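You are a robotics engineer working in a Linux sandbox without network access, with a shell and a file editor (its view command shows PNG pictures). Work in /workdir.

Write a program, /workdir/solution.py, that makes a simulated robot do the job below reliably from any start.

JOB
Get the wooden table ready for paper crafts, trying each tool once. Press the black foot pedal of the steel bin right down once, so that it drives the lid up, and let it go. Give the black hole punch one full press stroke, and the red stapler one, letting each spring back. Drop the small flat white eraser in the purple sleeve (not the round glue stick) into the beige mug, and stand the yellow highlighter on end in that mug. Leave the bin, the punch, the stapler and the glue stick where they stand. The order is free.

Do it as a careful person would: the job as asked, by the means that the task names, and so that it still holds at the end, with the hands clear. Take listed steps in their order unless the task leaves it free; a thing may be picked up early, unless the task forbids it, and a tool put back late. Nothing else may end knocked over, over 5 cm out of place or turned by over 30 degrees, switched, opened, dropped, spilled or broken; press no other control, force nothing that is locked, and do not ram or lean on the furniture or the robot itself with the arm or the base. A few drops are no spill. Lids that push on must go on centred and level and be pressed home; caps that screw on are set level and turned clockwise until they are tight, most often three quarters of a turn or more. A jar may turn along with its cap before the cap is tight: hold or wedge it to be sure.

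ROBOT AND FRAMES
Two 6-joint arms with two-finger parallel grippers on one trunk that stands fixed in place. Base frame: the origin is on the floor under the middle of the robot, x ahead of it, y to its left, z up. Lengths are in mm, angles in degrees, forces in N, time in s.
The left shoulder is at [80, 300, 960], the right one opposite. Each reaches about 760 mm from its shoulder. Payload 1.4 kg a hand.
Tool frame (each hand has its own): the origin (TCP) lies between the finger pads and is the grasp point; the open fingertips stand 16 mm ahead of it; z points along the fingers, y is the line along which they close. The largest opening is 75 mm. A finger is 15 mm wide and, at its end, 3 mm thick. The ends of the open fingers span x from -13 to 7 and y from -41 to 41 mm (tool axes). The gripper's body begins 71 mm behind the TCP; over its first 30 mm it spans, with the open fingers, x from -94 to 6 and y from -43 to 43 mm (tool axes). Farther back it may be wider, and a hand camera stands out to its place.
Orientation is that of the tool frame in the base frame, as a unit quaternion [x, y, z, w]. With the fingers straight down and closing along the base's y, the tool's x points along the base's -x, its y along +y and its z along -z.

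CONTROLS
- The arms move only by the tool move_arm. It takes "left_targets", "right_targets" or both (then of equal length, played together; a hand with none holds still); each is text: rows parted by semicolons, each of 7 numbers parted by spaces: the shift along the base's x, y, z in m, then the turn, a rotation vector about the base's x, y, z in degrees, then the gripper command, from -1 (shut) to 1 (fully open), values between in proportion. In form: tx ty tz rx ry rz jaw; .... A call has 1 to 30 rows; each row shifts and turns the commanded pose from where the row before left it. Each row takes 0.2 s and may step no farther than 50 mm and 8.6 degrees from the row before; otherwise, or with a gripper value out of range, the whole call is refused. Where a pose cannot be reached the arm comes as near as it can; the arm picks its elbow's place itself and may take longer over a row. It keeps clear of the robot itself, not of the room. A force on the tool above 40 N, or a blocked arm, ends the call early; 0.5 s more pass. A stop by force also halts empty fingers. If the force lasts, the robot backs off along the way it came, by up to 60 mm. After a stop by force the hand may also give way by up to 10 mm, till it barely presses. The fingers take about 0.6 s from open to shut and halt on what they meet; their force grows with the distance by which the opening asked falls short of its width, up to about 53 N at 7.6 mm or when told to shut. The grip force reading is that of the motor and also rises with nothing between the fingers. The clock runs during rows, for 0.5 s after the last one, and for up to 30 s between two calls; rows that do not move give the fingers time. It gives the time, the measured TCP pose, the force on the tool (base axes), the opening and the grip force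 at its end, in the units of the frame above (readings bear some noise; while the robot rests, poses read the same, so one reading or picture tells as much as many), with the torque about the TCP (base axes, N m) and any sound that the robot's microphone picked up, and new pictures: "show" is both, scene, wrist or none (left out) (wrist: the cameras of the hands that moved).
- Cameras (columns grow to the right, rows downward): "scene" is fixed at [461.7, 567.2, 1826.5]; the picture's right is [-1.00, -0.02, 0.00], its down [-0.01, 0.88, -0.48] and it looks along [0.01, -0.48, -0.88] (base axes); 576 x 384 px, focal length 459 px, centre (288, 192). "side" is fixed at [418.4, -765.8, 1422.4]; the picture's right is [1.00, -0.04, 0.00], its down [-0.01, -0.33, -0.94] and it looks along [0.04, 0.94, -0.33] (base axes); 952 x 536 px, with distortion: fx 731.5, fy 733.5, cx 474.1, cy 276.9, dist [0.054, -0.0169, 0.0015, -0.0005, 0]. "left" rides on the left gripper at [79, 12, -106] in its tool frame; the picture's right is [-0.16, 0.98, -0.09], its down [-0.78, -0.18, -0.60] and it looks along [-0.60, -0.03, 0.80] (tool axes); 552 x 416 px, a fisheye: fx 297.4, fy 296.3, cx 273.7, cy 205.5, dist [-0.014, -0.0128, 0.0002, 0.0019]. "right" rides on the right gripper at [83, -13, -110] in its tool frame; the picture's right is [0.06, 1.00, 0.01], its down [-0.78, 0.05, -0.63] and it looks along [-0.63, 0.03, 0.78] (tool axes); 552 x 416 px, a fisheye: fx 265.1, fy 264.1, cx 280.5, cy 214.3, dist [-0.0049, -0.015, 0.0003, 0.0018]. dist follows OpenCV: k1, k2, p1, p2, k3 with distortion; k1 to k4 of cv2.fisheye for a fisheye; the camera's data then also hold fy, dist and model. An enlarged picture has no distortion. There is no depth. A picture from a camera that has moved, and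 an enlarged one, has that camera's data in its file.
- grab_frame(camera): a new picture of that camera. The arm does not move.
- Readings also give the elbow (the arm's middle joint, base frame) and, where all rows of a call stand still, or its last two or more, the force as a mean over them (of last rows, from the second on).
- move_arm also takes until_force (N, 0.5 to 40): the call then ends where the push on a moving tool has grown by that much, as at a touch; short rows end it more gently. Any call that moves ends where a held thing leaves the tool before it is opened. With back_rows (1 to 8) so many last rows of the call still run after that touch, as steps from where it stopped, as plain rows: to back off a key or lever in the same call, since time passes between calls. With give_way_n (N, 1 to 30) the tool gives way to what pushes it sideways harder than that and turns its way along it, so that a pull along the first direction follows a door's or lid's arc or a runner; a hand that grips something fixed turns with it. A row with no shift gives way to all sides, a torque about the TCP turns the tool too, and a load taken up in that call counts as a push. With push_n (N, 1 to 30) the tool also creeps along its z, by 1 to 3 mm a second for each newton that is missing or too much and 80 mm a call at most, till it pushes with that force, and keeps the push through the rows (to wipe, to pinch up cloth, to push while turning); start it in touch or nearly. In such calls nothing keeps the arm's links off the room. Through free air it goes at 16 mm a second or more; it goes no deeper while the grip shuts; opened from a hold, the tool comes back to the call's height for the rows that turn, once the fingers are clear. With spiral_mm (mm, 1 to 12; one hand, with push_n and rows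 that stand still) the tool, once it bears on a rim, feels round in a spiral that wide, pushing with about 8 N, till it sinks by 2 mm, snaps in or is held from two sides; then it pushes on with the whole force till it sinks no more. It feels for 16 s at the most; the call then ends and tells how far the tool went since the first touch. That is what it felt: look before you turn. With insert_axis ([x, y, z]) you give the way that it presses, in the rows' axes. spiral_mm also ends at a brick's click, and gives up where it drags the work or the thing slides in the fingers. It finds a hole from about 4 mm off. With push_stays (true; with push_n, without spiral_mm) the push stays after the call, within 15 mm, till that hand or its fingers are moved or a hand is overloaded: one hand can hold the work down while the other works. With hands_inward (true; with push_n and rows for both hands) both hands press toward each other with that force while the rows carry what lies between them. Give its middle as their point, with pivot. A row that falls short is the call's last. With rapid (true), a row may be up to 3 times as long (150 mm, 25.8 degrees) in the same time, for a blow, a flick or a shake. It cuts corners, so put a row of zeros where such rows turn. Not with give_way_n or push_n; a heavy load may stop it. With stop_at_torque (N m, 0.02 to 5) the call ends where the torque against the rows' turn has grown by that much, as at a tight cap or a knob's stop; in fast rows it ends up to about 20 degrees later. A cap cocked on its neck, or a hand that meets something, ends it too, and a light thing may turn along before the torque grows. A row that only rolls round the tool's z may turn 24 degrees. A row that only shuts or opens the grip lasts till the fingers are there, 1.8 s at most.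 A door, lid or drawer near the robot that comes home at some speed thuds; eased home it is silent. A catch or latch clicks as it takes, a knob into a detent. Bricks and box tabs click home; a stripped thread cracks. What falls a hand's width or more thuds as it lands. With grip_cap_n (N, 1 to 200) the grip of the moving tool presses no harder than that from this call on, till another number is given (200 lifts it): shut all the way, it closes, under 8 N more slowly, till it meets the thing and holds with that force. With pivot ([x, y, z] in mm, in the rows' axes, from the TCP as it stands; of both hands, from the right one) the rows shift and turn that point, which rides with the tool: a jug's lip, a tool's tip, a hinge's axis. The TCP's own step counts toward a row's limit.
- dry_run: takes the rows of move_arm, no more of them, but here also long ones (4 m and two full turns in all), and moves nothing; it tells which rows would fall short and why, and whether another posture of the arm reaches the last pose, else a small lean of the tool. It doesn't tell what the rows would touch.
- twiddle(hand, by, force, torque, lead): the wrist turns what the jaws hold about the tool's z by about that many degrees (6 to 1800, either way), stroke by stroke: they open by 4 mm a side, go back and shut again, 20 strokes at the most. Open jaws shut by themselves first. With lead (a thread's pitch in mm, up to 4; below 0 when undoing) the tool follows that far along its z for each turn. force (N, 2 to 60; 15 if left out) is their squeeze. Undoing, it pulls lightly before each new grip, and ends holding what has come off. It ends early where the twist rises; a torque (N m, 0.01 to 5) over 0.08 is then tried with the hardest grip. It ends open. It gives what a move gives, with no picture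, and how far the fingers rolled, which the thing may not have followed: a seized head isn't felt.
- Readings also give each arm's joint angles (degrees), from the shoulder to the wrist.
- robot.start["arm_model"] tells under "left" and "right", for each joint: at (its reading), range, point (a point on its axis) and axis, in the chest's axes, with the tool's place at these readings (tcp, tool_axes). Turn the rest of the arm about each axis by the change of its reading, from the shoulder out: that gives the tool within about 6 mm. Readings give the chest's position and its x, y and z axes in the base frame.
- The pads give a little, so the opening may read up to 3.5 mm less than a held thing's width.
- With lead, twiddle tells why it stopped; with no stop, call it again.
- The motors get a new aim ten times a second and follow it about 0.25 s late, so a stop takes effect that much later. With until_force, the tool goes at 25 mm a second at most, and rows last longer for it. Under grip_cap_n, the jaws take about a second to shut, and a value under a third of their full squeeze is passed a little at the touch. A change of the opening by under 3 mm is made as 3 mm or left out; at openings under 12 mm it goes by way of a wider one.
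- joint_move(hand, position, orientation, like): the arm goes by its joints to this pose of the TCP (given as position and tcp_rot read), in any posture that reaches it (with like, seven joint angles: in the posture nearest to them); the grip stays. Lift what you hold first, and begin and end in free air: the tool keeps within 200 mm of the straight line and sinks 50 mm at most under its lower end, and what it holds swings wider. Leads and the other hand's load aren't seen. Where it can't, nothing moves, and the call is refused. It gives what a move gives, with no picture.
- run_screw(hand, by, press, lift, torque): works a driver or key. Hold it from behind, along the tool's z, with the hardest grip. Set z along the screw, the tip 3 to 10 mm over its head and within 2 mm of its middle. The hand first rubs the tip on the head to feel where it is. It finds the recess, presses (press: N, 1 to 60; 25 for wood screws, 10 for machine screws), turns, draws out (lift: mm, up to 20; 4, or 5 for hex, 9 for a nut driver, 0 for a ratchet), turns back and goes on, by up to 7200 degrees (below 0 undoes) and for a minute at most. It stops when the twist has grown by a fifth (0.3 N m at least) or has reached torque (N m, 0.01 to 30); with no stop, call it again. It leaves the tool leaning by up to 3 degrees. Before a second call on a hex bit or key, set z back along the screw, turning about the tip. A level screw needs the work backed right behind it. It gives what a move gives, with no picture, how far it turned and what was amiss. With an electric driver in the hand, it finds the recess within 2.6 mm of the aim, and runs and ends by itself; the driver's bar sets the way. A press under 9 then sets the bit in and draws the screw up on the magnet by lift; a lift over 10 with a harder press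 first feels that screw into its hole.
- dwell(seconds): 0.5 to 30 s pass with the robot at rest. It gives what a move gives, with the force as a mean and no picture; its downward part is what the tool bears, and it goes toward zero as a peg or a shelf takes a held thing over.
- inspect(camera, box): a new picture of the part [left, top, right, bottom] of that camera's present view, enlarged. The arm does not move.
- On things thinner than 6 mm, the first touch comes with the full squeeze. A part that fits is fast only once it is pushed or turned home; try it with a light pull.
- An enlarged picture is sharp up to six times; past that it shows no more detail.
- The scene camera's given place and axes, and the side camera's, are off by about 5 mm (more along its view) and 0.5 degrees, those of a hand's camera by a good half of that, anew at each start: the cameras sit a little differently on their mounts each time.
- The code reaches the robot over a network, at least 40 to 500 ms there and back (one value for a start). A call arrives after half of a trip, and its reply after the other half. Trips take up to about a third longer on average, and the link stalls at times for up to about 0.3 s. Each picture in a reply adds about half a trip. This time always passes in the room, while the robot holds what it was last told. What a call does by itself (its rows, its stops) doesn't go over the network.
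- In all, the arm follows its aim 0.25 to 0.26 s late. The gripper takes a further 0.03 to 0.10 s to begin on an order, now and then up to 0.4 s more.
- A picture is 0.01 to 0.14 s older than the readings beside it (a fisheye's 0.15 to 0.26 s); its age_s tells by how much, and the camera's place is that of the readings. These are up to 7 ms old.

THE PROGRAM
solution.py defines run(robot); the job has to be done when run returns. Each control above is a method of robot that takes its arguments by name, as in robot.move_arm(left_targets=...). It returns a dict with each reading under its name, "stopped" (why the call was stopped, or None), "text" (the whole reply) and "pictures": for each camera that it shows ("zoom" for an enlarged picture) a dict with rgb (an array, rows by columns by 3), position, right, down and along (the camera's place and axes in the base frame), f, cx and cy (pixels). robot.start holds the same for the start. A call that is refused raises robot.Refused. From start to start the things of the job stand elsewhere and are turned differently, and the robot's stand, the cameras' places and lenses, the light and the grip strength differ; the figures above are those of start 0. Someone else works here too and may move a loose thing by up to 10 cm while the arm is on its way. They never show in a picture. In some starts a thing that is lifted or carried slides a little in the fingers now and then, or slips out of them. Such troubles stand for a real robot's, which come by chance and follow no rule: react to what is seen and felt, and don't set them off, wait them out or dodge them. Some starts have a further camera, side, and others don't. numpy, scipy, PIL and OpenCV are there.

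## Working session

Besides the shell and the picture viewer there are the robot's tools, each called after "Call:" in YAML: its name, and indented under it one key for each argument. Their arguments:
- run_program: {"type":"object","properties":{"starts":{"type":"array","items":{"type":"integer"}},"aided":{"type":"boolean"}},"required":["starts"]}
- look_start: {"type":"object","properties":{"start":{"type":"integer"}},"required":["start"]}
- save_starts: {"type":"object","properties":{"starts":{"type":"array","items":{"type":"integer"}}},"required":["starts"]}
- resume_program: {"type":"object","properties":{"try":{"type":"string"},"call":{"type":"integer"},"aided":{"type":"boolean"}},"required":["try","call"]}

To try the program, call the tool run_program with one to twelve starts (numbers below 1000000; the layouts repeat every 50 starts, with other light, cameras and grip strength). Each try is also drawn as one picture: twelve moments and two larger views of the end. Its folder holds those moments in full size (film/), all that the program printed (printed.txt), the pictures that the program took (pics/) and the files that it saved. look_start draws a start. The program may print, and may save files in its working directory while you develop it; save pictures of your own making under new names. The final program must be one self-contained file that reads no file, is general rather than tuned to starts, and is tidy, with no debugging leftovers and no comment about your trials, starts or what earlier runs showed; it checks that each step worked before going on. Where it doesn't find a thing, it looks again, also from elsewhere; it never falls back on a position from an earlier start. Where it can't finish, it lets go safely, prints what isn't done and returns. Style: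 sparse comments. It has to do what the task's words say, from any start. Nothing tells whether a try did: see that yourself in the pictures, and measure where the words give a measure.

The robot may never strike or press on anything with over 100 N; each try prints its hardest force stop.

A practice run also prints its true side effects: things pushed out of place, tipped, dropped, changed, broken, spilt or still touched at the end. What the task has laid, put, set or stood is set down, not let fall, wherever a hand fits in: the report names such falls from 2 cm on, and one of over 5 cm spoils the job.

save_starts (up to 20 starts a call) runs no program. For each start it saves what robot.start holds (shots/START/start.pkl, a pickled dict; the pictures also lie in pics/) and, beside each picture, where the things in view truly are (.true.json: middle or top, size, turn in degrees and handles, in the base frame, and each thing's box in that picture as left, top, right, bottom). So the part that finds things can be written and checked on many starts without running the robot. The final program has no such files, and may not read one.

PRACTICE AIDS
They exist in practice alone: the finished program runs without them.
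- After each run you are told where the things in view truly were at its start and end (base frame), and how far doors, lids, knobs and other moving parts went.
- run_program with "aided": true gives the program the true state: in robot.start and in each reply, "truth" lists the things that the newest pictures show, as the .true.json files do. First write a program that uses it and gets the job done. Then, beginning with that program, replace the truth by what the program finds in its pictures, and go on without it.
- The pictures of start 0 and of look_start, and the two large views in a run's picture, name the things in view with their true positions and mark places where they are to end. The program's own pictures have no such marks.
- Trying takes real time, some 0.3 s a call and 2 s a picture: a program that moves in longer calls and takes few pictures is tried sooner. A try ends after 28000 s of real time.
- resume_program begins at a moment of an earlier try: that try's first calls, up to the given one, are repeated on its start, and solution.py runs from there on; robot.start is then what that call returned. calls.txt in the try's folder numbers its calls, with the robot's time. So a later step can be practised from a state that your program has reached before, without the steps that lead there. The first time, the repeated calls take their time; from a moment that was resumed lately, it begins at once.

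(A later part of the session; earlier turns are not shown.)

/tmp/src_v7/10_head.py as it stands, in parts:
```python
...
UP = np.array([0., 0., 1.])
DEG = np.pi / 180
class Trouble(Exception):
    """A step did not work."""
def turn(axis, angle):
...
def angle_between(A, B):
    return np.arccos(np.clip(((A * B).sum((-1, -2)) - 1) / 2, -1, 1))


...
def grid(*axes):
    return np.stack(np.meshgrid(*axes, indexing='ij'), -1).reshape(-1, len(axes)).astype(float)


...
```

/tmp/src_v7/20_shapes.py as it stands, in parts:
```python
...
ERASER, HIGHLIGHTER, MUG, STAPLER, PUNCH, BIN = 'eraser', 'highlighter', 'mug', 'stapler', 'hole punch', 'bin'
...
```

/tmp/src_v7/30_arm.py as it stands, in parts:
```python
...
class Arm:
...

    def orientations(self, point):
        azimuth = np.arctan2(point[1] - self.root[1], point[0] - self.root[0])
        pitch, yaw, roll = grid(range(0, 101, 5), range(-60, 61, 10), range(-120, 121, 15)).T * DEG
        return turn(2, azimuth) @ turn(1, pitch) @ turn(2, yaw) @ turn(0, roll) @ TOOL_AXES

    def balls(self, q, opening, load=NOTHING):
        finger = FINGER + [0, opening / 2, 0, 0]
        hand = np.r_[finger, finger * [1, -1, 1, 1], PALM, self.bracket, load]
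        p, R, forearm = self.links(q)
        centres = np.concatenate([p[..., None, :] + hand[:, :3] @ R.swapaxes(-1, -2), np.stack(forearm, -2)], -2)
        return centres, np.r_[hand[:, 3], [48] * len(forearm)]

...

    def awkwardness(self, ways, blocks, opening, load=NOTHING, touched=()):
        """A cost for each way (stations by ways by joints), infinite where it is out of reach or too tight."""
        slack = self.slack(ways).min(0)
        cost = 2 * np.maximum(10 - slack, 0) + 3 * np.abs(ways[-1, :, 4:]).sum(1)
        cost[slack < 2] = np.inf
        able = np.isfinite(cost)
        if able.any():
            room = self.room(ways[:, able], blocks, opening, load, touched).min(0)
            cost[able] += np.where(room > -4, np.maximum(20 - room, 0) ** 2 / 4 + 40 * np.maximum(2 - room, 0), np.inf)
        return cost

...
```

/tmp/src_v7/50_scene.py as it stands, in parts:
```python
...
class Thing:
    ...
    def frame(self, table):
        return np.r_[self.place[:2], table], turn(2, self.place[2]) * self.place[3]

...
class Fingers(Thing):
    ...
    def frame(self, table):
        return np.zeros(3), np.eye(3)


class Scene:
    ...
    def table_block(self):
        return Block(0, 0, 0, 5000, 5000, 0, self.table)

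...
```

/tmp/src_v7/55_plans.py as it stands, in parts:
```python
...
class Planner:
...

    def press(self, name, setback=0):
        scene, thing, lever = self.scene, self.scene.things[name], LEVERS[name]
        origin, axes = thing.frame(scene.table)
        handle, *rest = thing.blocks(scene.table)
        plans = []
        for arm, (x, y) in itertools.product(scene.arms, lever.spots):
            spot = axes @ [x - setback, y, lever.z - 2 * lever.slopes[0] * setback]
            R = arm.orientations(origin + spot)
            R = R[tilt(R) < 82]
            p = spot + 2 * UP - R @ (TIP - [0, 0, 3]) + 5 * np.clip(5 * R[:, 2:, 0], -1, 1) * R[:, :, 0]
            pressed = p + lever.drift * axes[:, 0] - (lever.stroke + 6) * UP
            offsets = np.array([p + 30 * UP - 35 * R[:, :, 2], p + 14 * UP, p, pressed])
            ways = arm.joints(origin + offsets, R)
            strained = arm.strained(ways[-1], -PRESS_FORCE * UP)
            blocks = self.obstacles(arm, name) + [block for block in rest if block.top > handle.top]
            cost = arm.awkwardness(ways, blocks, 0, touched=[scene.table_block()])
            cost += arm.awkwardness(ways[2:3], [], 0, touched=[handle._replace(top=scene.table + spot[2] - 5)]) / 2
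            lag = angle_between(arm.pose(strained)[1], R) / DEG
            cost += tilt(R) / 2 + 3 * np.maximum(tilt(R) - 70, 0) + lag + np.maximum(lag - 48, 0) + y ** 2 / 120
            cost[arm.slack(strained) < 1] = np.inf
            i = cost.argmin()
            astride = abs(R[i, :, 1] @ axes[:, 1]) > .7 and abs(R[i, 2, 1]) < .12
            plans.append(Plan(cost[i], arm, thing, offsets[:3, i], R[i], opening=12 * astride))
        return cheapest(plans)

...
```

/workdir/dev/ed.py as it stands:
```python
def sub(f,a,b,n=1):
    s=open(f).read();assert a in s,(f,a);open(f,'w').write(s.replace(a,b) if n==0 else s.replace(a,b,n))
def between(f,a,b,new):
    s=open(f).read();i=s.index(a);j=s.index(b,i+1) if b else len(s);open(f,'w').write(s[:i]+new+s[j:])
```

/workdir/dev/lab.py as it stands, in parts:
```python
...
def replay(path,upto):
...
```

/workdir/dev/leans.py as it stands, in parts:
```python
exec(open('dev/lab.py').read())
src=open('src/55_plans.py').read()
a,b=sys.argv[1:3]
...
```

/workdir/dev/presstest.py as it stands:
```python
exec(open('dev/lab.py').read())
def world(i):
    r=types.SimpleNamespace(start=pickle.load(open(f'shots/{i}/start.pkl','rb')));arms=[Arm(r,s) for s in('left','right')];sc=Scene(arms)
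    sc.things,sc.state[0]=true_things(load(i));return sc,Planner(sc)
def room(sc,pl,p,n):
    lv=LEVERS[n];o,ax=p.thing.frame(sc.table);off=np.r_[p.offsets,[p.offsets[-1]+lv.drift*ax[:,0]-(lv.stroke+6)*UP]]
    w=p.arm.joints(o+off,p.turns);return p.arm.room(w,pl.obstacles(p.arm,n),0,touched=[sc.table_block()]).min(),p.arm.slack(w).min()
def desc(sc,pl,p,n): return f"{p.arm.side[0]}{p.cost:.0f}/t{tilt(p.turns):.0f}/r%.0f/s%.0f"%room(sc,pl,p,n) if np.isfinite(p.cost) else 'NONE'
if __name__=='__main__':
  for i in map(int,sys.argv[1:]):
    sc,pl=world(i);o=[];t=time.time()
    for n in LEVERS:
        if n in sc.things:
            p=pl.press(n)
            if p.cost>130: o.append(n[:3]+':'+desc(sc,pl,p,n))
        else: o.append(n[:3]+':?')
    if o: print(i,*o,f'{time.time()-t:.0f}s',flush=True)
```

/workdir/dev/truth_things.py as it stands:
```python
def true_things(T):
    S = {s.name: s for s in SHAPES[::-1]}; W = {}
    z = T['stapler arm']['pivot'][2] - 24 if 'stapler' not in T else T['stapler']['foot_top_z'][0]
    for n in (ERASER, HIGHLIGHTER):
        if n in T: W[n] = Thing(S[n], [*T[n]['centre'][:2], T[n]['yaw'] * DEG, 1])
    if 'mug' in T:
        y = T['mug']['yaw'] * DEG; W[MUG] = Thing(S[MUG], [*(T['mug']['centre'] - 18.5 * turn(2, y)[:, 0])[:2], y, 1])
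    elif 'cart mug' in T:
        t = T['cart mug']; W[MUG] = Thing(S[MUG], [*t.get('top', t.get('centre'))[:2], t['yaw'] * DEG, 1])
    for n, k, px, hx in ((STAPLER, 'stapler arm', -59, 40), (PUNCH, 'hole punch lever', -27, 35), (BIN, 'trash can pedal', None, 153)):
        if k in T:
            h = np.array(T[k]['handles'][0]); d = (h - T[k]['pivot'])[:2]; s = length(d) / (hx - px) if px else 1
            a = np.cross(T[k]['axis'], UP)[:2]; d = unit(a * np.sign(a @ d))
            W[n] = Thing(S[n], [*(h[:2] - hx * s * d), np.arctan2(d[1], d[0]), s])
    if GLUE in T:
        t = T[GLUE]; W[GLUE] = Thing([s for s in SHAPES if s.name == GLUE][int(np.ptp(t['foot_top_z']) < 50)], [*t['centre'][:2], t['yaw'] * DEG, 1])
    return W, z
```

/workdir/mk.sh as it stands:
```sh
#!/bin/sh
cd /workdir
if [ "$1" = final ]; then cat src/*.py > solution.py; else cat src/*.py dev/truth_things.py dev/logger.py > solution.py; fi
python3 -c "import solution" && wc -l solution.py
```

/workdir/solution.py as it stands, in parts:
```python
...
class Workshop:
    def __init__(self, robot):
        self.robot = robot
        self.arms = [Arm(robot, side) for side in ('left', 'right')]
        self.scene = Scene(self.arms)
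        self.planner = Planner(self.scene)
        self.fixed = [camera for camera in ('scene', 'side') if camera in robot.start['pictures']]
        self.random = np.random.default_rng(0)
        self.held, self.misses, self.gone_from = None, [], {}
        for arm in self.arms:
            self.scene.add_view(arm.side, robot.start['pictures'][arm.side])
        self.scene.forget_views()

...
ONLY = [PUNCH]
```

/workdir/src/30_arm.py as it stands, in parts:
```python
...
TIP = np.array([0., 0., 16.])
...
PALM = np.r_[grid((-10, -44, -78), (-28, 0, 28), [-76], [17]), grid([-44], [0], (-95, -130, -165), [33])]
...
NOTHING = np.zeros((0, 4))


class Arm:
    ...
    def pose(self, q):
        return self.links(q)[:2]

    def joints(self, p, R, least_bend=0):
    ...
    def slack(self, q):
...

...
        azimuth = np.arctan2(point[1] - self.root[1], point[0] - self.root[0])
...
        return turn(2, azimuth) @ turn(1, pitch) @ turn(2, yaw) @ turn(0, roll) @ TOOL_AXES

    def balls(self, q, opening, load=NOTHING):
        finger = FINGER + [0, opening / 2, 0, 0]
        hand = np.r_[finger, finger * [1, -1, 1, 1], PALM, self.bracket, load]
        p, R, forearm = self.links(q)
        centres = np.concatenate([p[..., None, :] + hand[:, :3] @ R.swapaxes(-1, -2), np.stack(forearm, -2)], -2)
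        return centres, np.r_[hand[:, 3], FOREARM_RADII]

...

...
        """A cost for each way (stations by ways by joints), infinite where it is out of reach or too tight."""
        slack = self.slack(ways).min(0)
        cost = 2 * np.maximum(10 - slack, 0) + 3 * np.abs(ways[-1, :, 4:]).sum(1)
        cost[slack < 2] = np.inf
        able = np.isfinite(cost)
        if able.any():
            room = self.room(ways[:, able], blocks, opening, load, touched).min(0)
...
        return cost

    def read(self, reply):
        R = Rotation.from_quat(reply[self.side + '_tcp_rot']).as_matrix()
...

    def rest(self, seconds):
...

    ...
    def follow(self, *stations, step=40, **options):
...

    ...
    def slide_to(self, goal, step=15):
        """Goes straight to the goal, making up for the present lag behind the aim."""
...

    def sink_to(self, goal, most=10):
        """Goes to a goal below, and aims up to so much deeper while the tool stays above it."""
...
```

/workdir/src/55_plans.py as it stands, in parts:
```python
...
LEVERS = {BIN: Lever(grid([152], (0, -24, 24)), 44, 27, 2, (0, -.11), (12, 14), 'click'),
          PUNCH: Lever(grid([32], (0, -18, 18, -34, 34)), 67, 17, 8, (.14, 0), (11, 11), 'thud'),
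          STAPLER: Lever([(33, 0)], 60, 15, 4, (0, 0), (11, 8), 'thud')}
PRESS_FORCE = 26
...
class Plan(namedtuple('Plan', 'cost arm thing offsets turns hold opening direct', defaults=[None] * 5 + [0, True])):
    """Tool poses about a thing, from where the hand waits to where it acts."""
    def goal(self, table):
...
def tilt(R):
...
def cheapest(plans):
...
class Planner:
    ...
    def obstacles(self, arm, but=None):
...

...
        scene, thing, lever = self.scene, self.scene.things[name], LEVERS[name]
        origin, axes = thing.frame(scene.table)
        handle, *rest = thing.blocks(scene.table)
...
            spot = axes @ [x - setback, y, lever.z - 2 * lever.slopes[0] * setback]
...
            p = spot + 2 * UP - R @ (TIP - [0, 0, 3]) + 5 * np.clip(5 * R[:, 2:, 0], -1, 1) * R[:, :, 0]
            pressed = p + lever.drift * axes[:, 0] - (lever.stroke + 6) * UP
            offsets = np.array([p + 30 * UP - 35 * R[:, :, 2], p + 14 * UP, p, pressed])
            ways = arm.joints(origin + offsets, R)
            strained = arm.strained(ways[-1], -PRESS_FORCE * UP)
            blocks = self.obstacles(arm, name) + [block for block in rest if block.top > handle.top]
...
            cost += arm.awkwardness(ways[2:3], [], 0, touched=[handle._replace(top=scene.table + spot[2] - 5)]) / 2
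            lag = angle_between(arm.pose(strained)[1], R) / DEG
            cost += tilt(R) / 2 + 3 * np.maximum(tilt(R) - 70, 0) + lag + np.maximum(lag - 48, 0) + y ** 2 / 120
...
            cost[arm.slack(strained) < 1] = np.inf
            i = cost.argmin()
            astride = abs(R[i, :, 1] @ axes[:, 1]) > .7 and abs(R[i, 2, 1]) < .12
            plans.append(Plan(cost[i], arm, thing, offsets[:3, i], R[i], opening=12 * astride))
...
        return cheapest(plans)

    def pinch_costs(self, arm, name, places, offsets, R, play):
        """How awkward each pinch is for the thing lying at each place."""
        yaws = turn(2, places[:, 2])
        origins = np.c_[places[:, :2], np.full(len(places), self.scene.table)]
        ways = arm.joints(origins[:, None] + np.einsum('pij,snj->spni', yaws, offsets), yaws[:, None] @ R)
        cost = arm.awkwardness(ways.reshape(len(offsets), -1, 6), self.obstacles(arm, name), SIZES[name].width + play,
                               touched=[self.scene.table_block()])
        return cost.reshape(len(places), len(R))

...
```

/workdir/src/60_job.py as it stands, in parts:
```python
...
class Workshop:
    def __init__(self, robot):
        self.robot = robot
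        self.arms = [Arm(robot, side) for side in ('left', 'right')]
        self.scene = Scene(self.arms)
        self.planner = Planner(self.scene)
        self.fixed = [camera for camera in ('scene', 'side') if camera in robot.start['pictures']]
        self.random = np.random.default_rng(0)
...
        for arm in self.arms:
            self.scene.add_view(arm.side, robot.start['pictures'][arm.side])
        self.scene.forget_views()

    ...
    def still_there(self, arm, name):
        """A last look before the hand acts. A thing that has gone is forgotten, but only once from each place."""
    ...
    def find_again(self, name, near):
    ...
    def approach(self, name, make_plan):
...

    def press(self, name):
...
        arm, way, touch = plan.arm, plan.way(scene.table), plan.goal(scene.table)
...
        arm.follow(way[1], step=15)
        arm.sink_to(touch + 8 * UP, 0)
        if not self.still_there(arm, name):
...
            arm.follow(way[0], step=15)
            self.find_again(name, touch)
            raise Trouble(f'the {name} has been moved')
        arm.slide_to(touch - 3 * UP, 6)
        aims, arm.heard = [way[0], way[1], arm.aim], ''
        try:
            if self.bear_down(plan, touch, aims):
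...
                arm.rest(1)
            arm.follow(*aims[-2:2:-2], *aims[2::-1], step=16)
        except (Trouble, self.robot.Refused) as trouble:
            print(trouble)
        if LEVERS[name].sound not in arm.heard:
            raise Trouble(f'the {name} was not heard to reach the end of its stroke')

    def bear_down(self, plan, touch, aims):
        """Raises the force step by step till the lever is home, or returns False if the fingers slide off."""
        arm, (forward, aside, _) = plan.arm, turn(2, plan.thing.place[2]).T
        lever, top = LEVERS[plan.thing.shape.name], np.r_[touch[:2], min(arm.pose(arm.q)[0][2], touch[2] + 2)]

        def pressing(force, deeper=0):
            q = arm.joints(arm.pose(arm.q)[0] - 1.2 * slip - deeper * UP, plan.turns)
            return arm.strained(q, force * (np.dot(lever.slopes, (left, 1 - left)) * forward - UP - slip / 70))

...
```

```bash
cd /workdir; cat > /tmp/e.py <<'E'
exec(open('/workdir/dev/ed.py').read())
A,P,J='src/30_arm.py','src/55_plans.py','src/60_job.py'
sub(A,"""    def orientations(self, point):
""","""    def orientations(self, point, fineness=1):
""")
sub(A,"""        pitch, yaw, roll = grid(range(0, 101, 5), range(-60, 61, 10), range(-120, 121, 15)).T * DEG
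""","""        spans = (0, 100, 5), (-60, 60, 10), (-120, 120, 15)
        pitch, yaw, roll = grid(*(np.arange(low, high + 1, step / fineness) for low, high, step in spans)).T * DEG
""")
sub(A,"np.r_[hand[:, 3], [48] * len(forearm)]","np.r_[hand[:, 3], FOREARM_RADII]")
sub(A,"NOTHING = np.zeros((0, 4))\n","FOREARM_RADII = [48, 52, 48, 48, 48, 48]\nNOTHING = np.zeros((0, 4))\n")
sub(A,"def awkwardness(self, ways, blocks, opening, load=NOTHING, touched=()):","def awkwardness(self, ways, blocks, opening, load=NOTHING, touched=(), graze=4):")
sub(A,"""            cost[able] += np.where(room > -4, np.maximum(20 - room, 0) ** 2 / 4 + 40 * np.maximum(2 - room, 0), np.inf)
""","""            tightness = np.maximum(20 - room, 0) ** 2 / 4 + 40 * np.maximum(2 - room, 0)
            cost[able] += np.where(room > -graze, tightness, np.inf)
""")
between(P,"    def press(self, name, setback=0):","    def pinch_costs",'''    def press(self, name, misses=(), fineness=1):
        """After a miss, another posture and a spot farther from the lever's edge are preferred."""
        scene, thing, lever = self.scene, self.scene.things[name], LEVERS[name]
        origin, axes = thing.frame(scene.table)
        handle, *rest = thing.blocks(scene.table)
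        plans, setbacks = [], {0, 7 * min(len(misses), 2)}
        for arm, (x, y), setback in itertools.product(scene.arms, lever.spots, setbacks):
            spot = axes @ [x - setback, y, lever.z - 2 * lever.slopes[0] * setback]
            R = arm.orientations(origin + spot, fineness)
            R = R[tilt(R) < 81 + fineness]
            p = spot + 2 * UP - R @ (TIP - [0, 0, 3]) + 5 * np.clip(5 * R[:, 2:, 0], -1, 1) * R[:, :, 0]
            pressed = p + lever.drift * axes[:, 0] - (lever.stroke + 6) * UP
            offsets = np.array([p + 30 * UP - 35 * R[:, :, 2], p + 14 * UP, p, pressed])
            ways = arm.joints(origin + offsets, R)
            strained = arm.strained(ways[-1], -PRESS_FORCE * UP)
            blocks = self.obstacles(arm, name) + [block for block in rest if block.top > handle.top]
            cost = arm.awkwardness(ways, blocks, 0, touched=[scene.table_block()], graze=10)
            cost += arm.awkwardness(ways[2:3], [], 0, touched=[handle._replace(top=scene.table + spot[2] - 5)]) / 2
            lag = angle_between(arm.pose(strained)[1], R) / DEG
            cost += tilt(R) / 2 + 3 * np.maximum(tilt(R) - 70, 0) + lag + np.maximum(lag - 48, 0) + y ** 2 / 120
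            cost += 150 * (setback < max(setbacks)) + sum(80 * (angle_between(R, miss) < 10 * DEG) for miss in misses)
            cost[arm.slack(strained) < 1] = np.inf
            i = cost.argmin()
            astride = abs(R[i, :, 1] @ axes[:, 1]) > .7 and abs(R[i, 2, 1]) < .12
            plans.append(Plan(cost[i], arm, thing, offsets[:3, i], R[i], opening=12 * astride))
        if cheapest(plans).cost > 150 and fineness == 1:
            return self.press(name, misses, 3)
        return cheapest(plans)

''')
sub(J,"self.held, self.misses, self.gone_from = None, [], {}","self.held, self.misses, self.gone_from = None, {name: [] for name in LEVERS}, {}")
between(J,"    def press(self, name):","    def bear_down",'''    def press(self, name):
        scene, misses = self.scene, self.misses[name]
        plan = self.approach(name, lambda: self.planner.press(name, misses))
        arm, way, touch = plan.arm, plan.way(scene.table), plan.goal(scene.table)
        misses.append(plan.turns)
        arm.follow(way[1], step=15)
        arm.sink_to(touch + 8 * UP, 0)
        if not self.still_there(arm, name):
            misses.clear()
            arm.follow(way[0], step=15)
            self.find_again(name, touch)
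            raise Trouble(f'the {name} has been moved')
        arm.slide_to(touch - 3 * UP, 6)
        aims, arm.heard = [way[0], way[1], arm.aim], ''
        try:
            if self.bear_down(plan, touch, aims):
                misses.pop()
                arm.rest(1)
            arm.follow(*aims[-2:2:-2], *aims[2::-1], step=16)
        except (Trouble, self.robot.Refused) as trouble:
            print(trouble)
        if LEVERS[name].sound not in arm.heard:
            raise Trouble(f'the {name} was not heard to reach the end of its stroke')

''')
E
python /tmp/e.py; cat > /tmp/d.py <<'E'
__name__='x';exec(open('dev/presstest.py').read())
import resource
def go(tag,sc,pl):
    m=[];o=[]
    for k in range(3):
        t=time.time();p=pl.press(PUNCH,m);o.append(desc(sc,pl,p,PUNCH)+f' {time.time()-t:.0f}s')
        if np.isfinite(p.cost):
            m.append(p.turns);o.append(str(((p.offsets[-1]+p.turns@TIP)@turn(2,p.thing.place[2]))[:2].round())+str((p.way(sc.table)[-1][3:]/DEG).round()))
    print(tag,*o,resource.getrusage(0).ru_maxrss//1000,'MB',flush=True)
if sys.argv[1]=='a':
    for s in (39,89,139):
        sc,L=replay(f'runs/065_start{s}',9);go(s,sc,Planner(sc))
else:
    for i in (26,43,39,47): go(i,*world(i))
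E
(python /tmp/d.py a > /tmp/a.txt & python /tmp/d.py b > /tmp/b.txt; wait); cat /tmp/a.txt /tmp/b.txt
```

```text
39 l326/t80/r1/s4 13s [ 28. -33.][ -7. -18.  95.] l552/t80/r-1/s5 25s [ 27. -29.][  -8.   18. -105.] l556/t80/r1/s4 28s [ 28. -33.][ -7. -18.  95.] 1022 MB
89 l314/t78/r1/s5 14s [ 27. -37.][ -6.  -5. 105.] l457/t84/r-1/s3 27s [ 21. -33.][-11. -13.  95.] l480/t77/r1/s3 26s [ 27. -29.][  -3.   18. -110.] 1031 MB
139 l332/t79/r1/s3 13s [ 27. -34.][ -4. -18. 100.] l483/t78/r1/s3 26s [ 27. -37.][ -5.  -5. 105.] l522/t79/r-0/s3 27s [ 27. -29.][  -5.   18. -105.] 1031 MB
26 r174/t70/r4/s10 16s [28. 33.][11.  2. 29.] r206/t77/r5/s11 32s [20.  0.][-1. -5. 60.] r217/t75/r4/s7 32s [13.  1.][ 2. -9. 70.] 1003 MB
43 r226/t73/r3/s5 22s [29. 31.][ 4. -5. 99.] r384/t72/r2/s4 41s [28. 29.][  5.  -1. 114.] r413/t80/r2/s3 42s [30. 29.][-5. 12. 99.] 1003 MB
39 l191/t76/r9/s4 13s [ 28. -14.][  -0.   18. -105.] l251/t80/r4/s2 26s [ 21. -35.][-6. -5. 95.] l355/t74/r7/s4 27s [ 27. -37.][  2. -14. 110.] 1003 MB
47 r132/t61/r8/s10 1s [28. 37.][22. 17. 71.] r121/t64/r11/s15 50s [21. 38.][16. 13. 62.] r142/t63/r8/s9 52s [14. 38.][18.  4. 53.] 1003 MB
```

```bash
cd /workdir; cat > /tmp/e.py <<'E'
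exec(open('/workdir/dev/ed.py').read())
P='src/55_plans.py'
sub(P,"""            R = R[tilt(R) < 81 + fineness]
            p = spot + 2 * UP - R @ (TIP - [0, 0, 3]) + 5 * np.clip(5 * R[:, 2:, 0], -1, 1) * R[:, :, 0]
""","""            p = spot + 2 * UP - R @ (TIP - [0, 0, 3]) + 5 * np.clip(5 * R[:, 2:, 0], -1, 1) * R[:, :, 0]
            able = np.flatnonzero((tilt(R) < 81 + fineness) & (arm.slack(arm.joints(origin + p, R)) > 0))
            if not len(able):
                continue
            able = able[::len(able) // 4000 + 1]
            p, R = p[able], R[able]
""")
sub(P,"            return self.press(name, misses, 3)\n","            plans.append(self.press(name, misses, 3))\n")
E
python /tmp/e.py; (python /tmp/d.py a > /tmp/a.txt & python /tmp/d.py b > /tmp/b.txt; wait); cat /tmp/a.txt /tmp/b.txt
(python dev/presstest.py $(seq 0 24) > /tmp/a.txt &  python dev/presstest.py $(seq 25 49) > /tmp/b.txt; wait); cat /tmp/a.txt /tmp/b.txt
./mk.sh; cat dev/pressonly.py >> solution.py; echo "ONLY = [PUNCH]" >> solution.py
```

```text
39 l326/t80/r1/s4 1s [ 28. -33.][ -7. -18.  95.] l552/t80/r-1/s5 2s [ 27. -29.][  -8.   18. -105.] l556/t80/r1/s4 2s [ 28. -33.][ -7. -18.  95.] 198 MB
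89 l314/t78/r1/s5 1s [ 27. -37.][ -6.  -5. 105.] l457/t84/r-1/s3 2s [ 21. -33.][-11. -13.  95.] l480/t77/r1/s3 2s [ 27. -29.][  -3.   18. -110.] 231 MB
139 l332/t79/r1/s3 1s [ 27. -34.][ -4. -18. 100.] l483/t78/r1/s3 2s [ 27. -37.][ -5.  -5. 105.] l522/t79/r-0/s3 2s [ 27. -29.][  -5.   18. -105.] 232 MB
26 r174/t70/r4/s10 2s [28. 33.][11.  2. 29.] r206/t77/r5/s11 4s [20.  0.][-1. -5. 60.] r217/t75/r4/s7 4s [13.  1.][ 2. -9. 70.] 181 MB
43 r226/t73/r3/s5 3s [29. 31.][ 4. -5. 99.] r384/t72/r2/s4 6s [28. 29.][  5.  -1. 114.] r413/t80/r2/s3 6s [30. 29.][-5. 12. 99.] 183 MB
39 l191/t76/r9/s4 1s [ 28. -14.][  -0.   18. -105.] l251/t80/r4/s2 2s [ 21. -35.][-6. -5. 95.] l355/t74/r7/s4 2s [ 27. -37.][  2. -14. 110.] 183 MB
47 r132/t61/r8/s10 0s [28. 37.][22. 17. 71.] r128/t63/r10/s13 9s [21. 38.][17.  8. 53.] r149/t65/r7/s20 7s [14. 38.][11.  9. 68.] 192 MB
26 hol:r174/t70/r4/s10 3s
39 hol:l191/t76/r9/s4 1s
43 hol:r226/t73/r3/s5 5s
47 hol:r132/t61/r8/s10 1s
1631 solution.py
```

Call:
run_program:
  starts: [39,89,139,189,239,93,76]
  aided: true

```text
start 39: the program ran to its end; ended at 80 s after 41 calls; force stops 0; side effects: the hand isn't clear of stapler arm; picture: runs/067_start39/film.png
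truly, at the start (base frame, mm): trash can pedal middle [747.0, -313.0, 930.0], turned to -0.0 degrees (shut 0.0, open 6.0); hole punch lever middle [846.0, 137.0, 944.0], turned to -0.0 degrees (shut 0.0, open 16.0); stapler arm middle [702.0, 53.0, 934.0], turned to -0.0 degrees (shut 0.0, open 9.0); eraser middle [615.0, 163.0, 896.0], turned -94.0 degrees; cart mug top [636.0, 307.0, 896.0], turned -53.0 degrees; highlighter middle [668.0, 447.0, 899.0], turned -10.0 degrees; mug middle [647.0, 293.0, 941.0], turned -53.0 degrees; stapler middle [702.0, 55.0, 907.0], turned -68.0 degrees
truly, at the end (base frame, mm): trash can pedal middle [747.0, -313.0, 930.0], turned to -0.0 degrees (shut 0.0, open 6.0); hole punch lever middle [848.0, 136.0, 944.0], turned to -0.0 degrees (shut 0.0, open 16.0); stapler arm middle [702.0, 53.0, 934.0], turned to -0.0 degrees (shut 0.0, open 9.0); eraser middle [615.0, 163.0, 896.0], turned -94.0 degrees; cart mug top [636.0, 307.0, 896.0], turned -53.0 degrees; highlighter middle [668.0, 447.0, 899.0], turned -10.0 degrees; hole punch middle [858.0, 135.0, 908.0], turned -96.0 degrees; stapler middle [702.0, 55.0, 907.0], turned -68.0 degrees; mug middle [647.0, 293.0, 941.0], turned -53.0 degrees; napkin holder middle [1024.0, 166.0, 966.0], turned 60.0 degrees; stack of napkins middle [1024.0, 166.0, 986.0], turned 60.0 degrees; glue stick middle [967.0, 354.0, 902.0], turned -169.0 degrees; trash can middle [831.0, -189.0, 1063.0], turned -34.0 degrees
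truly, parts that move: trash can pedal turns from 0 (shut) to 6 (open) degrees: -0 at the start, -0 to -0 on the way, -0 at the end; hole punch lever turns from 0 (shut) to 16 (open) degrees: -0 at the start, -0 to 16 on the way, -0 at the end; stapler arm turns from 0 (shut) to 9 (open) degrees: -0 at the start, -0 to -0 on the way, -0 at the end

start 89: the program ran to its end; ended at 69 s after 39 calls; force stops 0; side effects: the hand isn't clear of stapler arm; picture: runs/067_start89/film.png
truly, at the start (base frame, mm): trash can pedal middle [747.0, -313.0, 930.0], turned to -0.0 degrees (shut 0.0, open 6.0); hole punch lever middle [846.0, 137.0, 944.0], turned to -0.0 degrees (shut 0.0, open 16.0); stapler arm middle [702.0, 53.0, 934.0], turned to -0.0 degrees (shut 0.0, open 9.0); eraser middle [615.0, 163.0, 896.0], turned -94.0 degrees; cart mug top [636.0, 307.0, 896.0], turned -53.0 degrees; highlighter middle [668.0, 447.0, 899.0], turned -10.0 degrees; mug middle [647.0, 293.0, 941.0], turned -53.0 degrees; stapler middle [702.0, 55.0, 907.0], turned -68.0 degrees
truly, at the end (base frame, mm): trash can pedal middle [747.0, -313.0, 930.0], turned to -0.0 degrees (shut 0.0, open 6.0); hole punch lever middle [848.0, 136.0, 944.0], turned to -0.0 degrees (shut 0.0, open 16.0); stapler arm middle [702.0, 53.0, 934.0], turned to -0.0 degrees (shut 0.0, open 9.0); eraser middle [615.0, 163.0, 896.0], turned -94.0 degrees; cart mug top [636.0, 307.0, 896.0], turned -53.0 degrees; highlighter middle [668.0, 447.0, 899.0], turned -10.0 degrees; hole punch middle [858.0, 135.0, 908.0], turned -96.0 degrees; stapler middle [702.0, 55.0, 907.0], turned -68.0 degrees; mug middle [647.0, 293.0, 941.0], turned -53.0 degrees; stack of napkins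 middle [1024.0, 166.0, 986.0], turned 60.0 degrees; napkin holder middle [1024.0, 166.0, 966.0], turned 60.0 degrees; glue stick middle [967.0, 354.0, 902.0], turned -169.0 degrees; trash can middle [831.0, -189.0, 1063.0], turned -34.0 degrees
truly, parts that move: trash can pedal turns from 0 (shut) to 6 (open) degrees: -0 at the start, -0 to -0 on the way, -0 at the end; hole punch lever turns from 0 (shut) to 16 (open) degrees: -0 at the start, -0 to 16 on the way, -0 at the end; stapler arm turns from 0 (shut) to 9 (open) degrees: -0 at the start, -0 to -0 on the way, -0 at the end

start 139: the program ran to its end; ended at 81 s after 41 calls; force stops 0; side effects: the hand isn't clear of stapler arm; picture: runs/067_start139/film.png
truly, at the start (base frame, mm): trash can pedal middle [747.0, -313.0, 930.0], turned to -0.0 degrees (shut 0.0, open 6.0); hole punch lever middle [846.0, 137.0, 944.0], turned to -0.0 degrees (shut 0.0, open 16.0); stapler arm middle [702.0, 53.0, 934.0], turned to -0.0 degrees (shut 0.0, open 9.0); eraser middle [615.0, 163.0, 896.0], turned -94.0 degrees; cart mug top [636.0, 307.0, 896.0], turned -53.0 degrees; highlighter middle [668.0, 447.0, 899.0], turned -10.0 degrees; mug middle [647.0, 293.0, 941.0], turned -53.0 degrees; stapler middle [702.0, 55.0, 907.0], turned -68.0 degrees
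truly, at the end (base frame, mm): trash can pedal middle [747.0, -313.0, 930.0], turned to -0.0 degrees (shut 0.0, open 6.0); hole punch lever middle [849.0, 137.0, 944.0], turned to -0.0 degrees (shut 0.0, open 16.0); stapler arm middle [702.0, 53.0, 934.0], turned to -0.0 degrees (shut 0.0, open 9.0); eraser middle [615.0, 163.0, 896.0], turned -94.0 degrees; cart mug top [636.0, 307.0, 896.0], turned -53.0 degrees; highlighter middle [668.0, 447.0, 899.0], turned -10.0 degrees; hole punch middle [858.0, 136.0, 908.0], turned -96.0 degrees; stapler middle [702.0, 55.0, 907.0], turned -68.0 degrees; mug middle [647.0, 293.0, 941.0], turned -53.0 degrees; stack of napkins middle [1024.0, 166.0, 986.0], turned 60.0 degrees; napkin holder middle [1024.0, 166.0, 966.0], turned 60.0 degrees; glue stick middle [967.0, 354.0, 902.0], turned -169.0 degrees; trash can middle [831.0, -189.0, 1063.0], turned -34.0 degrees; trash can lid middle [830.0, -190.0, 1254.0], turned to -0.0 degrees (shut 0.0, open 94.0)
truly, parts that move: trash can pedal turns from 0 (shut) to 6 (open) degrees: -0 at the start, -0 to -0 on the way, -0 at the end; hole punch lever turns from 0 (shut) to 16 (open) degrees: -0 at the start, -0 to 16 on the way, -0 at the end; stapler arm turns from 0 (shut) to 9 (open) degrees: -0 at the start, -0 to -0 on the way, -0 at the end; trash can lid turns from 0 (shut) to 94 (open) degrees: -0 at the start, -0 to -0 on the way, -0 at the end

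start 189: the program ran to its end; ended at 86 s after 41 calls; force stops 0; side effects: none; picture: runs/067_start189/film.png
truly, at the start (base frame, mm): trash can pedal middle [747.0, -313.0, 930.0], turned to -0.0 degrees (shut 0.0, open 6.0); hole punch lever middle [846.0, 137.0, 944.0], turned to -0.0 degrees (shut 0.0, open 16.0); stapler arm middle [702.0, 53.0, 934.0], turned to -0.0 degrees (shut 0.0, open 9.0); eraser middle [615.0, 163.0, 896.0], turned -94.0 degrees; cart mug top [636.0, 307.0, 896.0], turned -53.0 degrees; highlighter middle [668.0, 447.0, 899.0], turned -10.0 degrees; mug middle [647.0, 293.0, 941.0], turned -53.0 degrees; stapler middle [702.0, 55.0, 907.0], turned -68.0 degrees
truly, at the end (base frame, mm): trash can pedal middle [747.0, -313.0, 930.0], turned to -0.0 degrees (shut 0.0, open 6.0); hole punch lever middle [849.0, 136.0, 944.0], turned to -0.0 degrees (shut 0.0, open 16.0); stapler arm middle [702.0, 53.0, 934.0], turned to -0.0 degrees (shut 0.0, open 9.0); eraser middle [615.0, 163.0, 896.0], turned -94.0 degrees; cart mug top [636.0, 307.0, 896.0], turned -53.0 degrees; highlighter middle [668.0, 447.0, 899.0], turned -10.0 degrees; hole punch middle [858.0, 135.0, 908.0], turned -96.0 degrees; stapler middle [702.0, 55.0, 907.0], turned -68.0 degrees; mug middle [647.0, 293.0, 941.0], turned -53.0 degrees; stack of napkins middle [1024.0, 166.0, 986.0], turned 60.0 degrees; napkin holder middle [1024.0, 166.0, 966.0], turned 60.0 degrees; glue stick middle [967.0, 354.0, 902.0], turned -169.0 degrees; trash can middle [831.0, -189.0, 1063.0], turned -34.0 degrees; trash can lid middle [830.0, -190.0, 1254.0], turned to -0.0 degrees (shut 0.0, open 94.0)
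truly, parts that move: trash can pedal turns from 0 (shut) to 6 (open) degrees: -0 at the start, -0 to -0 on the way, -0 at the end; hole punch lever turns from 0 (shut) to 16 (open) degrees: -0 at the start, -0 to 16 on the way, -0 at the end; stapler arm turns from 0 (shut) to 9 (open) degrees: -0 at the start, -0 to -0 on the way, -0 at the end; trash can lid turns from 0 (shut) to 94 (open) degrees: -0 at the start, -0 to -0 on the way, -0 at the end

start 239: the program ran to its end; ended at 78 s after 40 calls; force stops 0; side effects: the hand isn't clear of stapler arm; picture: runs/067_start239/film.png
truly, at the start (base frame, mm): trash can pedal middle [747.0, -313.0, 930.0], turned to -0.0 degrees (shut 0.0, open 6.0); hole punch lever middle [846.0, 137.0, 944.0], turned to -0.0 degrees (shut 0.0, open 16.0); stapler arm middle [702.0, 53.0, 934.0], turned to -0.0 degrees (shut 0.0, open 9.0); eraser middle [615.0, 163.0, 896.0], turned -94.0 degrees; cart mug top [636.0, 307.0, 896.0], turned -53.0 degrees; highlighter middle [668.0, 447.0, 899.0], turned -10.0 degrees; mug middle [647.0, 293.0, 941.0], turned -53.0 degrees; stapler middle [702.0, 55.0, 907.0], turned -68.0 degrees
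truly, at the end (base frame, mm): trash can pedal middle [747.0, -313.0, 930.0], turned to -0.0 degrees (shut 0.0, open 6.0); hole punch lever middle [850.0, 136.0, 944.0], turned to -0.0 degrees (shut 0.0, open 16.0); stapler arm middle [702.0, 53.0, 934.0], turned to -0.0 degrees (shut 0.0, open 9.0); eraser middle [615.0, 163.0, 896.0], turned -94.0 degrees; cart mug top [636.0, 307.0, 896.0], turned -53.0 degrees; highlighter middle [668.0, 447.0, 899.0], turned -10.0 degrees; hole punch middle [860.0, 135.0, 908.0], turned -96.0 degrees; stapler middle [702.0, 55.0, 907.0], turned -68.0 degrees; mug middle [647.0, 293.0, 941.0], turned -53.0 degrees; napkin holder middle [1024.0, 166.0, 966.0], turned 60.0 degrees; stack of napkins middle [1024.0, 166.0, 986.0], turned 60.0 degrees; glue stick middle [967.0, 354.0, 902.0], turned -169.0 degrees; trash can middle [831.0, -189.0, 1063.0], turned -34.0 degrees
truly, parts that move: trash can pedal turns from 0 (shut) to 6 (open) degrees: -0 at the start, -0 to -0 on the way, -0 at the end; hole punch lever turns from 0 (shut) to 16 (open) degrees: -0 at the start, -0 to 16 on the way, -0 at the end; stapler arm turns from 0 (shut) to 9 (open) degrees: -0 at the start, -0 to -0 on the way, -0 at the end

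start 93: the program ran to its end; ended at 77 s after 39 calls; force stops 0; side effects: none; picture: runs/067_start93/film.png
truly, at the start (base frame, mm): trash can pedal middle [645.0, -342.0, 948.0], turned to -0.0 degrees (shut 0.0, open 6.0); hole punch lever middle [762.0, 73.0, 963.0], turned to -0.0 degrees (shut 0.0, open 16.0); stapler arm middle [584.0, -2.0, 953.0], turned to -0.0 degrees (shut 0.0, open 9.0); eraser middle [545.0, 116.0, 914.0], turned 142.0 degrees; cart mug top [642.0, 140.0, 914.0], turned 133.0 degrees; highlighter middle [559.0, 320.0, 917.0], turned -36.0 degrees; mug middle [630.0, 153.0, 959.0], turned 133.0 degrees; stapler middle [585.0, -1.0, 926.0], turned -127.0 degrees; hole punch middle [771.0, 77.0, 927.0], turned -67.0 degrees
truly, at the end (base frame, mm): trash can pedal middle [645.0, -342.0, 948.0], turned to -0.0 degrees (shut 0.0, open 6.0); hole punch lever middle [762.0, 73.0, 963.0], turned to -0.0 degrees (shut 0.0, open 16.0); stapler arm middle [584.0, -2.0, 953.0], turned to -0.0 degrees (shut 0.0, open 9.0); eraser middle [545.0, 116.0, 914.0], turned 142.0 degrees; cart mug top [642.0, 140.0, 914.0], turned 133.0 degrees; highlighter middle [559.0, 320.0, 917.0], turned -36.0 degrees; hole punch middle [771.0, 77.0, 927.0], turned -67.0 degrees; mug middle [630.0, 153.0, 959.0], turned 133.0 degrees; stapler middle [585.0, -1.0, 926.0], turned -127.0 degrees; trash can middle [750.0, -236.0, 1081.0], turned -45.0 degrees; glue stick middle [846.0, 258.0, 955.0], turned 132.0 degrees; stack of napkins middle [1013.0, 70.0, 1004.0], turned 23.0 degrees; napkin holder middle [1013.0, 70.0, 984.0], turned 23.0 degrees; trash can lid middle [750.0, -236.0, 1272.0], turned to -0.0 degrees (shut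 0.0, open 94.0)
truly, parts that move: trash can pedal turns from 0 (shut) to 6 (open) degrees: -0 at the start, -0 to -0 on the way, -0 at the end; hole punch lever turns from 0 (shut) to 16 (open) degrees: -0 at the start, -0 to 16 on the way, -0 at the end; stapler arm turns from 0 (shut) to 9 (open) degrees: -0 at the start, -0 to -0 on the way, -0 at the end; trash can lid turns from 0 (shut) to 94 (open) degrees: -0 at the start, -0 to -0 on the way, -0 at the end

start 76: the program ran to its end; ended at 101 s after 42 calls; force stops 0; side effects: none; picture: runs/067_start76/film.png
truly, at the start (base frame, mm): trash can pedal middle [684.0, -456.0, 945.0], turned to -0.0 degrees (shut 0.0, open 6.0); hole punch lever middle [807.0, -114.0, 962.0], turned to -0.0 degrees (shut 0.0, open 16.0); stapler arm middle [651.0, -179.0, 947.0], turned to -0.0 degrees (shut 0.0, open 9.0); eraser middle [593.0, -82.0, 912.0], turned -177.0 degrees; cart mug top [716.0, 20.0, 911.0], turned -10.0 degrees; highlighter middle [698.0, 244.0, 915.0], turned -43.0 degrees; mug middle [734.0, 17.0, 956.0], turned -10.0 degrees
truly, at the end (base frame, mm): trash can pedal middle [684.0, -456.0, 945.0], turned to -0.0 degrees (shut 0.0, open 6.0); hole punch lever middle [807.0, -114.0, 962.0], turned to -0.0 degrees (shut 0.0, open 16.0); stapler arm middle [651.0, -179.0, 947.0], turned to -0.0 degrees (shut 0.0, open 9.0); eraser middle [593.0, -82.0, 912.0], turned -177.0 degrees; highlighter middle [698.0, 244.0, 915.0], turned -43.0 degrees; hole punch middle [814.0, -120.0, 924.0], turned -130.0 degrees; mug middle [734.0, 17.0, 956.0], turned -10.0 degrees; stapler middle [652.0, -178.0, 922.0], turned -105.0 degrees; trash can middle [778.0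, -339.0, 1079.0], turned -39.0 degrees; glue stick middle [936.0, 38.0, 952.0], turned -175.0 degrees; stack of napkins middle [1048.0, -169.0, 1001.0], turned 35.0 degrees; napkin holder middle [1048.0, -169.0, 981.0], turned 35.0 degrees; trash can lid middle [777.0, -340.0, 1269.0], turned to -0.0 degrees (shut 0.0, open 94.0)
truly, parts that move: trash can pedal turns from 0 (shut) to 6 (open) degrees: -0 at the start, -0 to -0 on the way, -0 at the end; hole punch lever turns from 0 (shut) to 16 (open) degrees: -0 at the start, -0 to 16 on the way, -0 at the end; stapler arm turns from 0 (shut) to 9 (open) degrees: -0 at the start, -0 to -0 on the way, -0 at the end; trash can lid turns from 0 (shut) to 94 (open) degrees: -0 at the start, -0 to -0 on the way, -0 at the end
```

```bash
cd /workdir; grep -H "leant\|TROUBLE\|SLID\|plan hole" runs/067_*/notes.txt | cut -c6-160; ./mk.sh final; awk 'length>120' solution.py; grep -c "pickle\|truth\|ONLY" solution.py; cp solution.py /tmp/final_v8.py; rm -rf /tmp/src_v8; cp -r src /tmp/src_v8; ls runs | sed 's/.*start//' | sort -n | uniq | awk '$1>=600' | tr '\n' ' '
```

```text
067_start139/notes.txt:[26|9] plan hole punch left cost 222 tilt 77 bank -72 None True  [ -11.2   77.8   28.2   -2.6   13.8 -105.1]
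067_start189/notes.txt:[26|9] plan hole punch left cost 245 tilt 76 bank -69 None True  [ -11.4   78.1   26.7    0.3   18.2 -110.4]
067_start239/notes.txt:[26|9] plan hole punch left cost 355 tilt 82 bank 79 None True  [ -8.5  78.9  30.5 -11.  -17.9 100.2]
067_start39/notes.txt:[27|9] plan hole punch left cost 329 tilt 80 bank 80 None True  [ -8.8  78.6  28.7  -7.2 -17.6  95.2]
067_start76/notes.txt:[30|10] plan hole punch right cost 224 tilt 77 bank 62 None True  [10.8 71.  31.3  1.1  4.1 64. ]
067_start89/notes.txt:[26|9] plan hole punch left cost 273 tilt 77 bank 71 None True  [-11.3  76.9  30.5  -4.1  -5.  104.6]
067_start93/notes.txt:[27|9] plan hole punch right cost 195 tilt 72 bank 70 None True  [24.2 69.7 34.6  4.  -5.  99.4]
1524 solution.py
0
```

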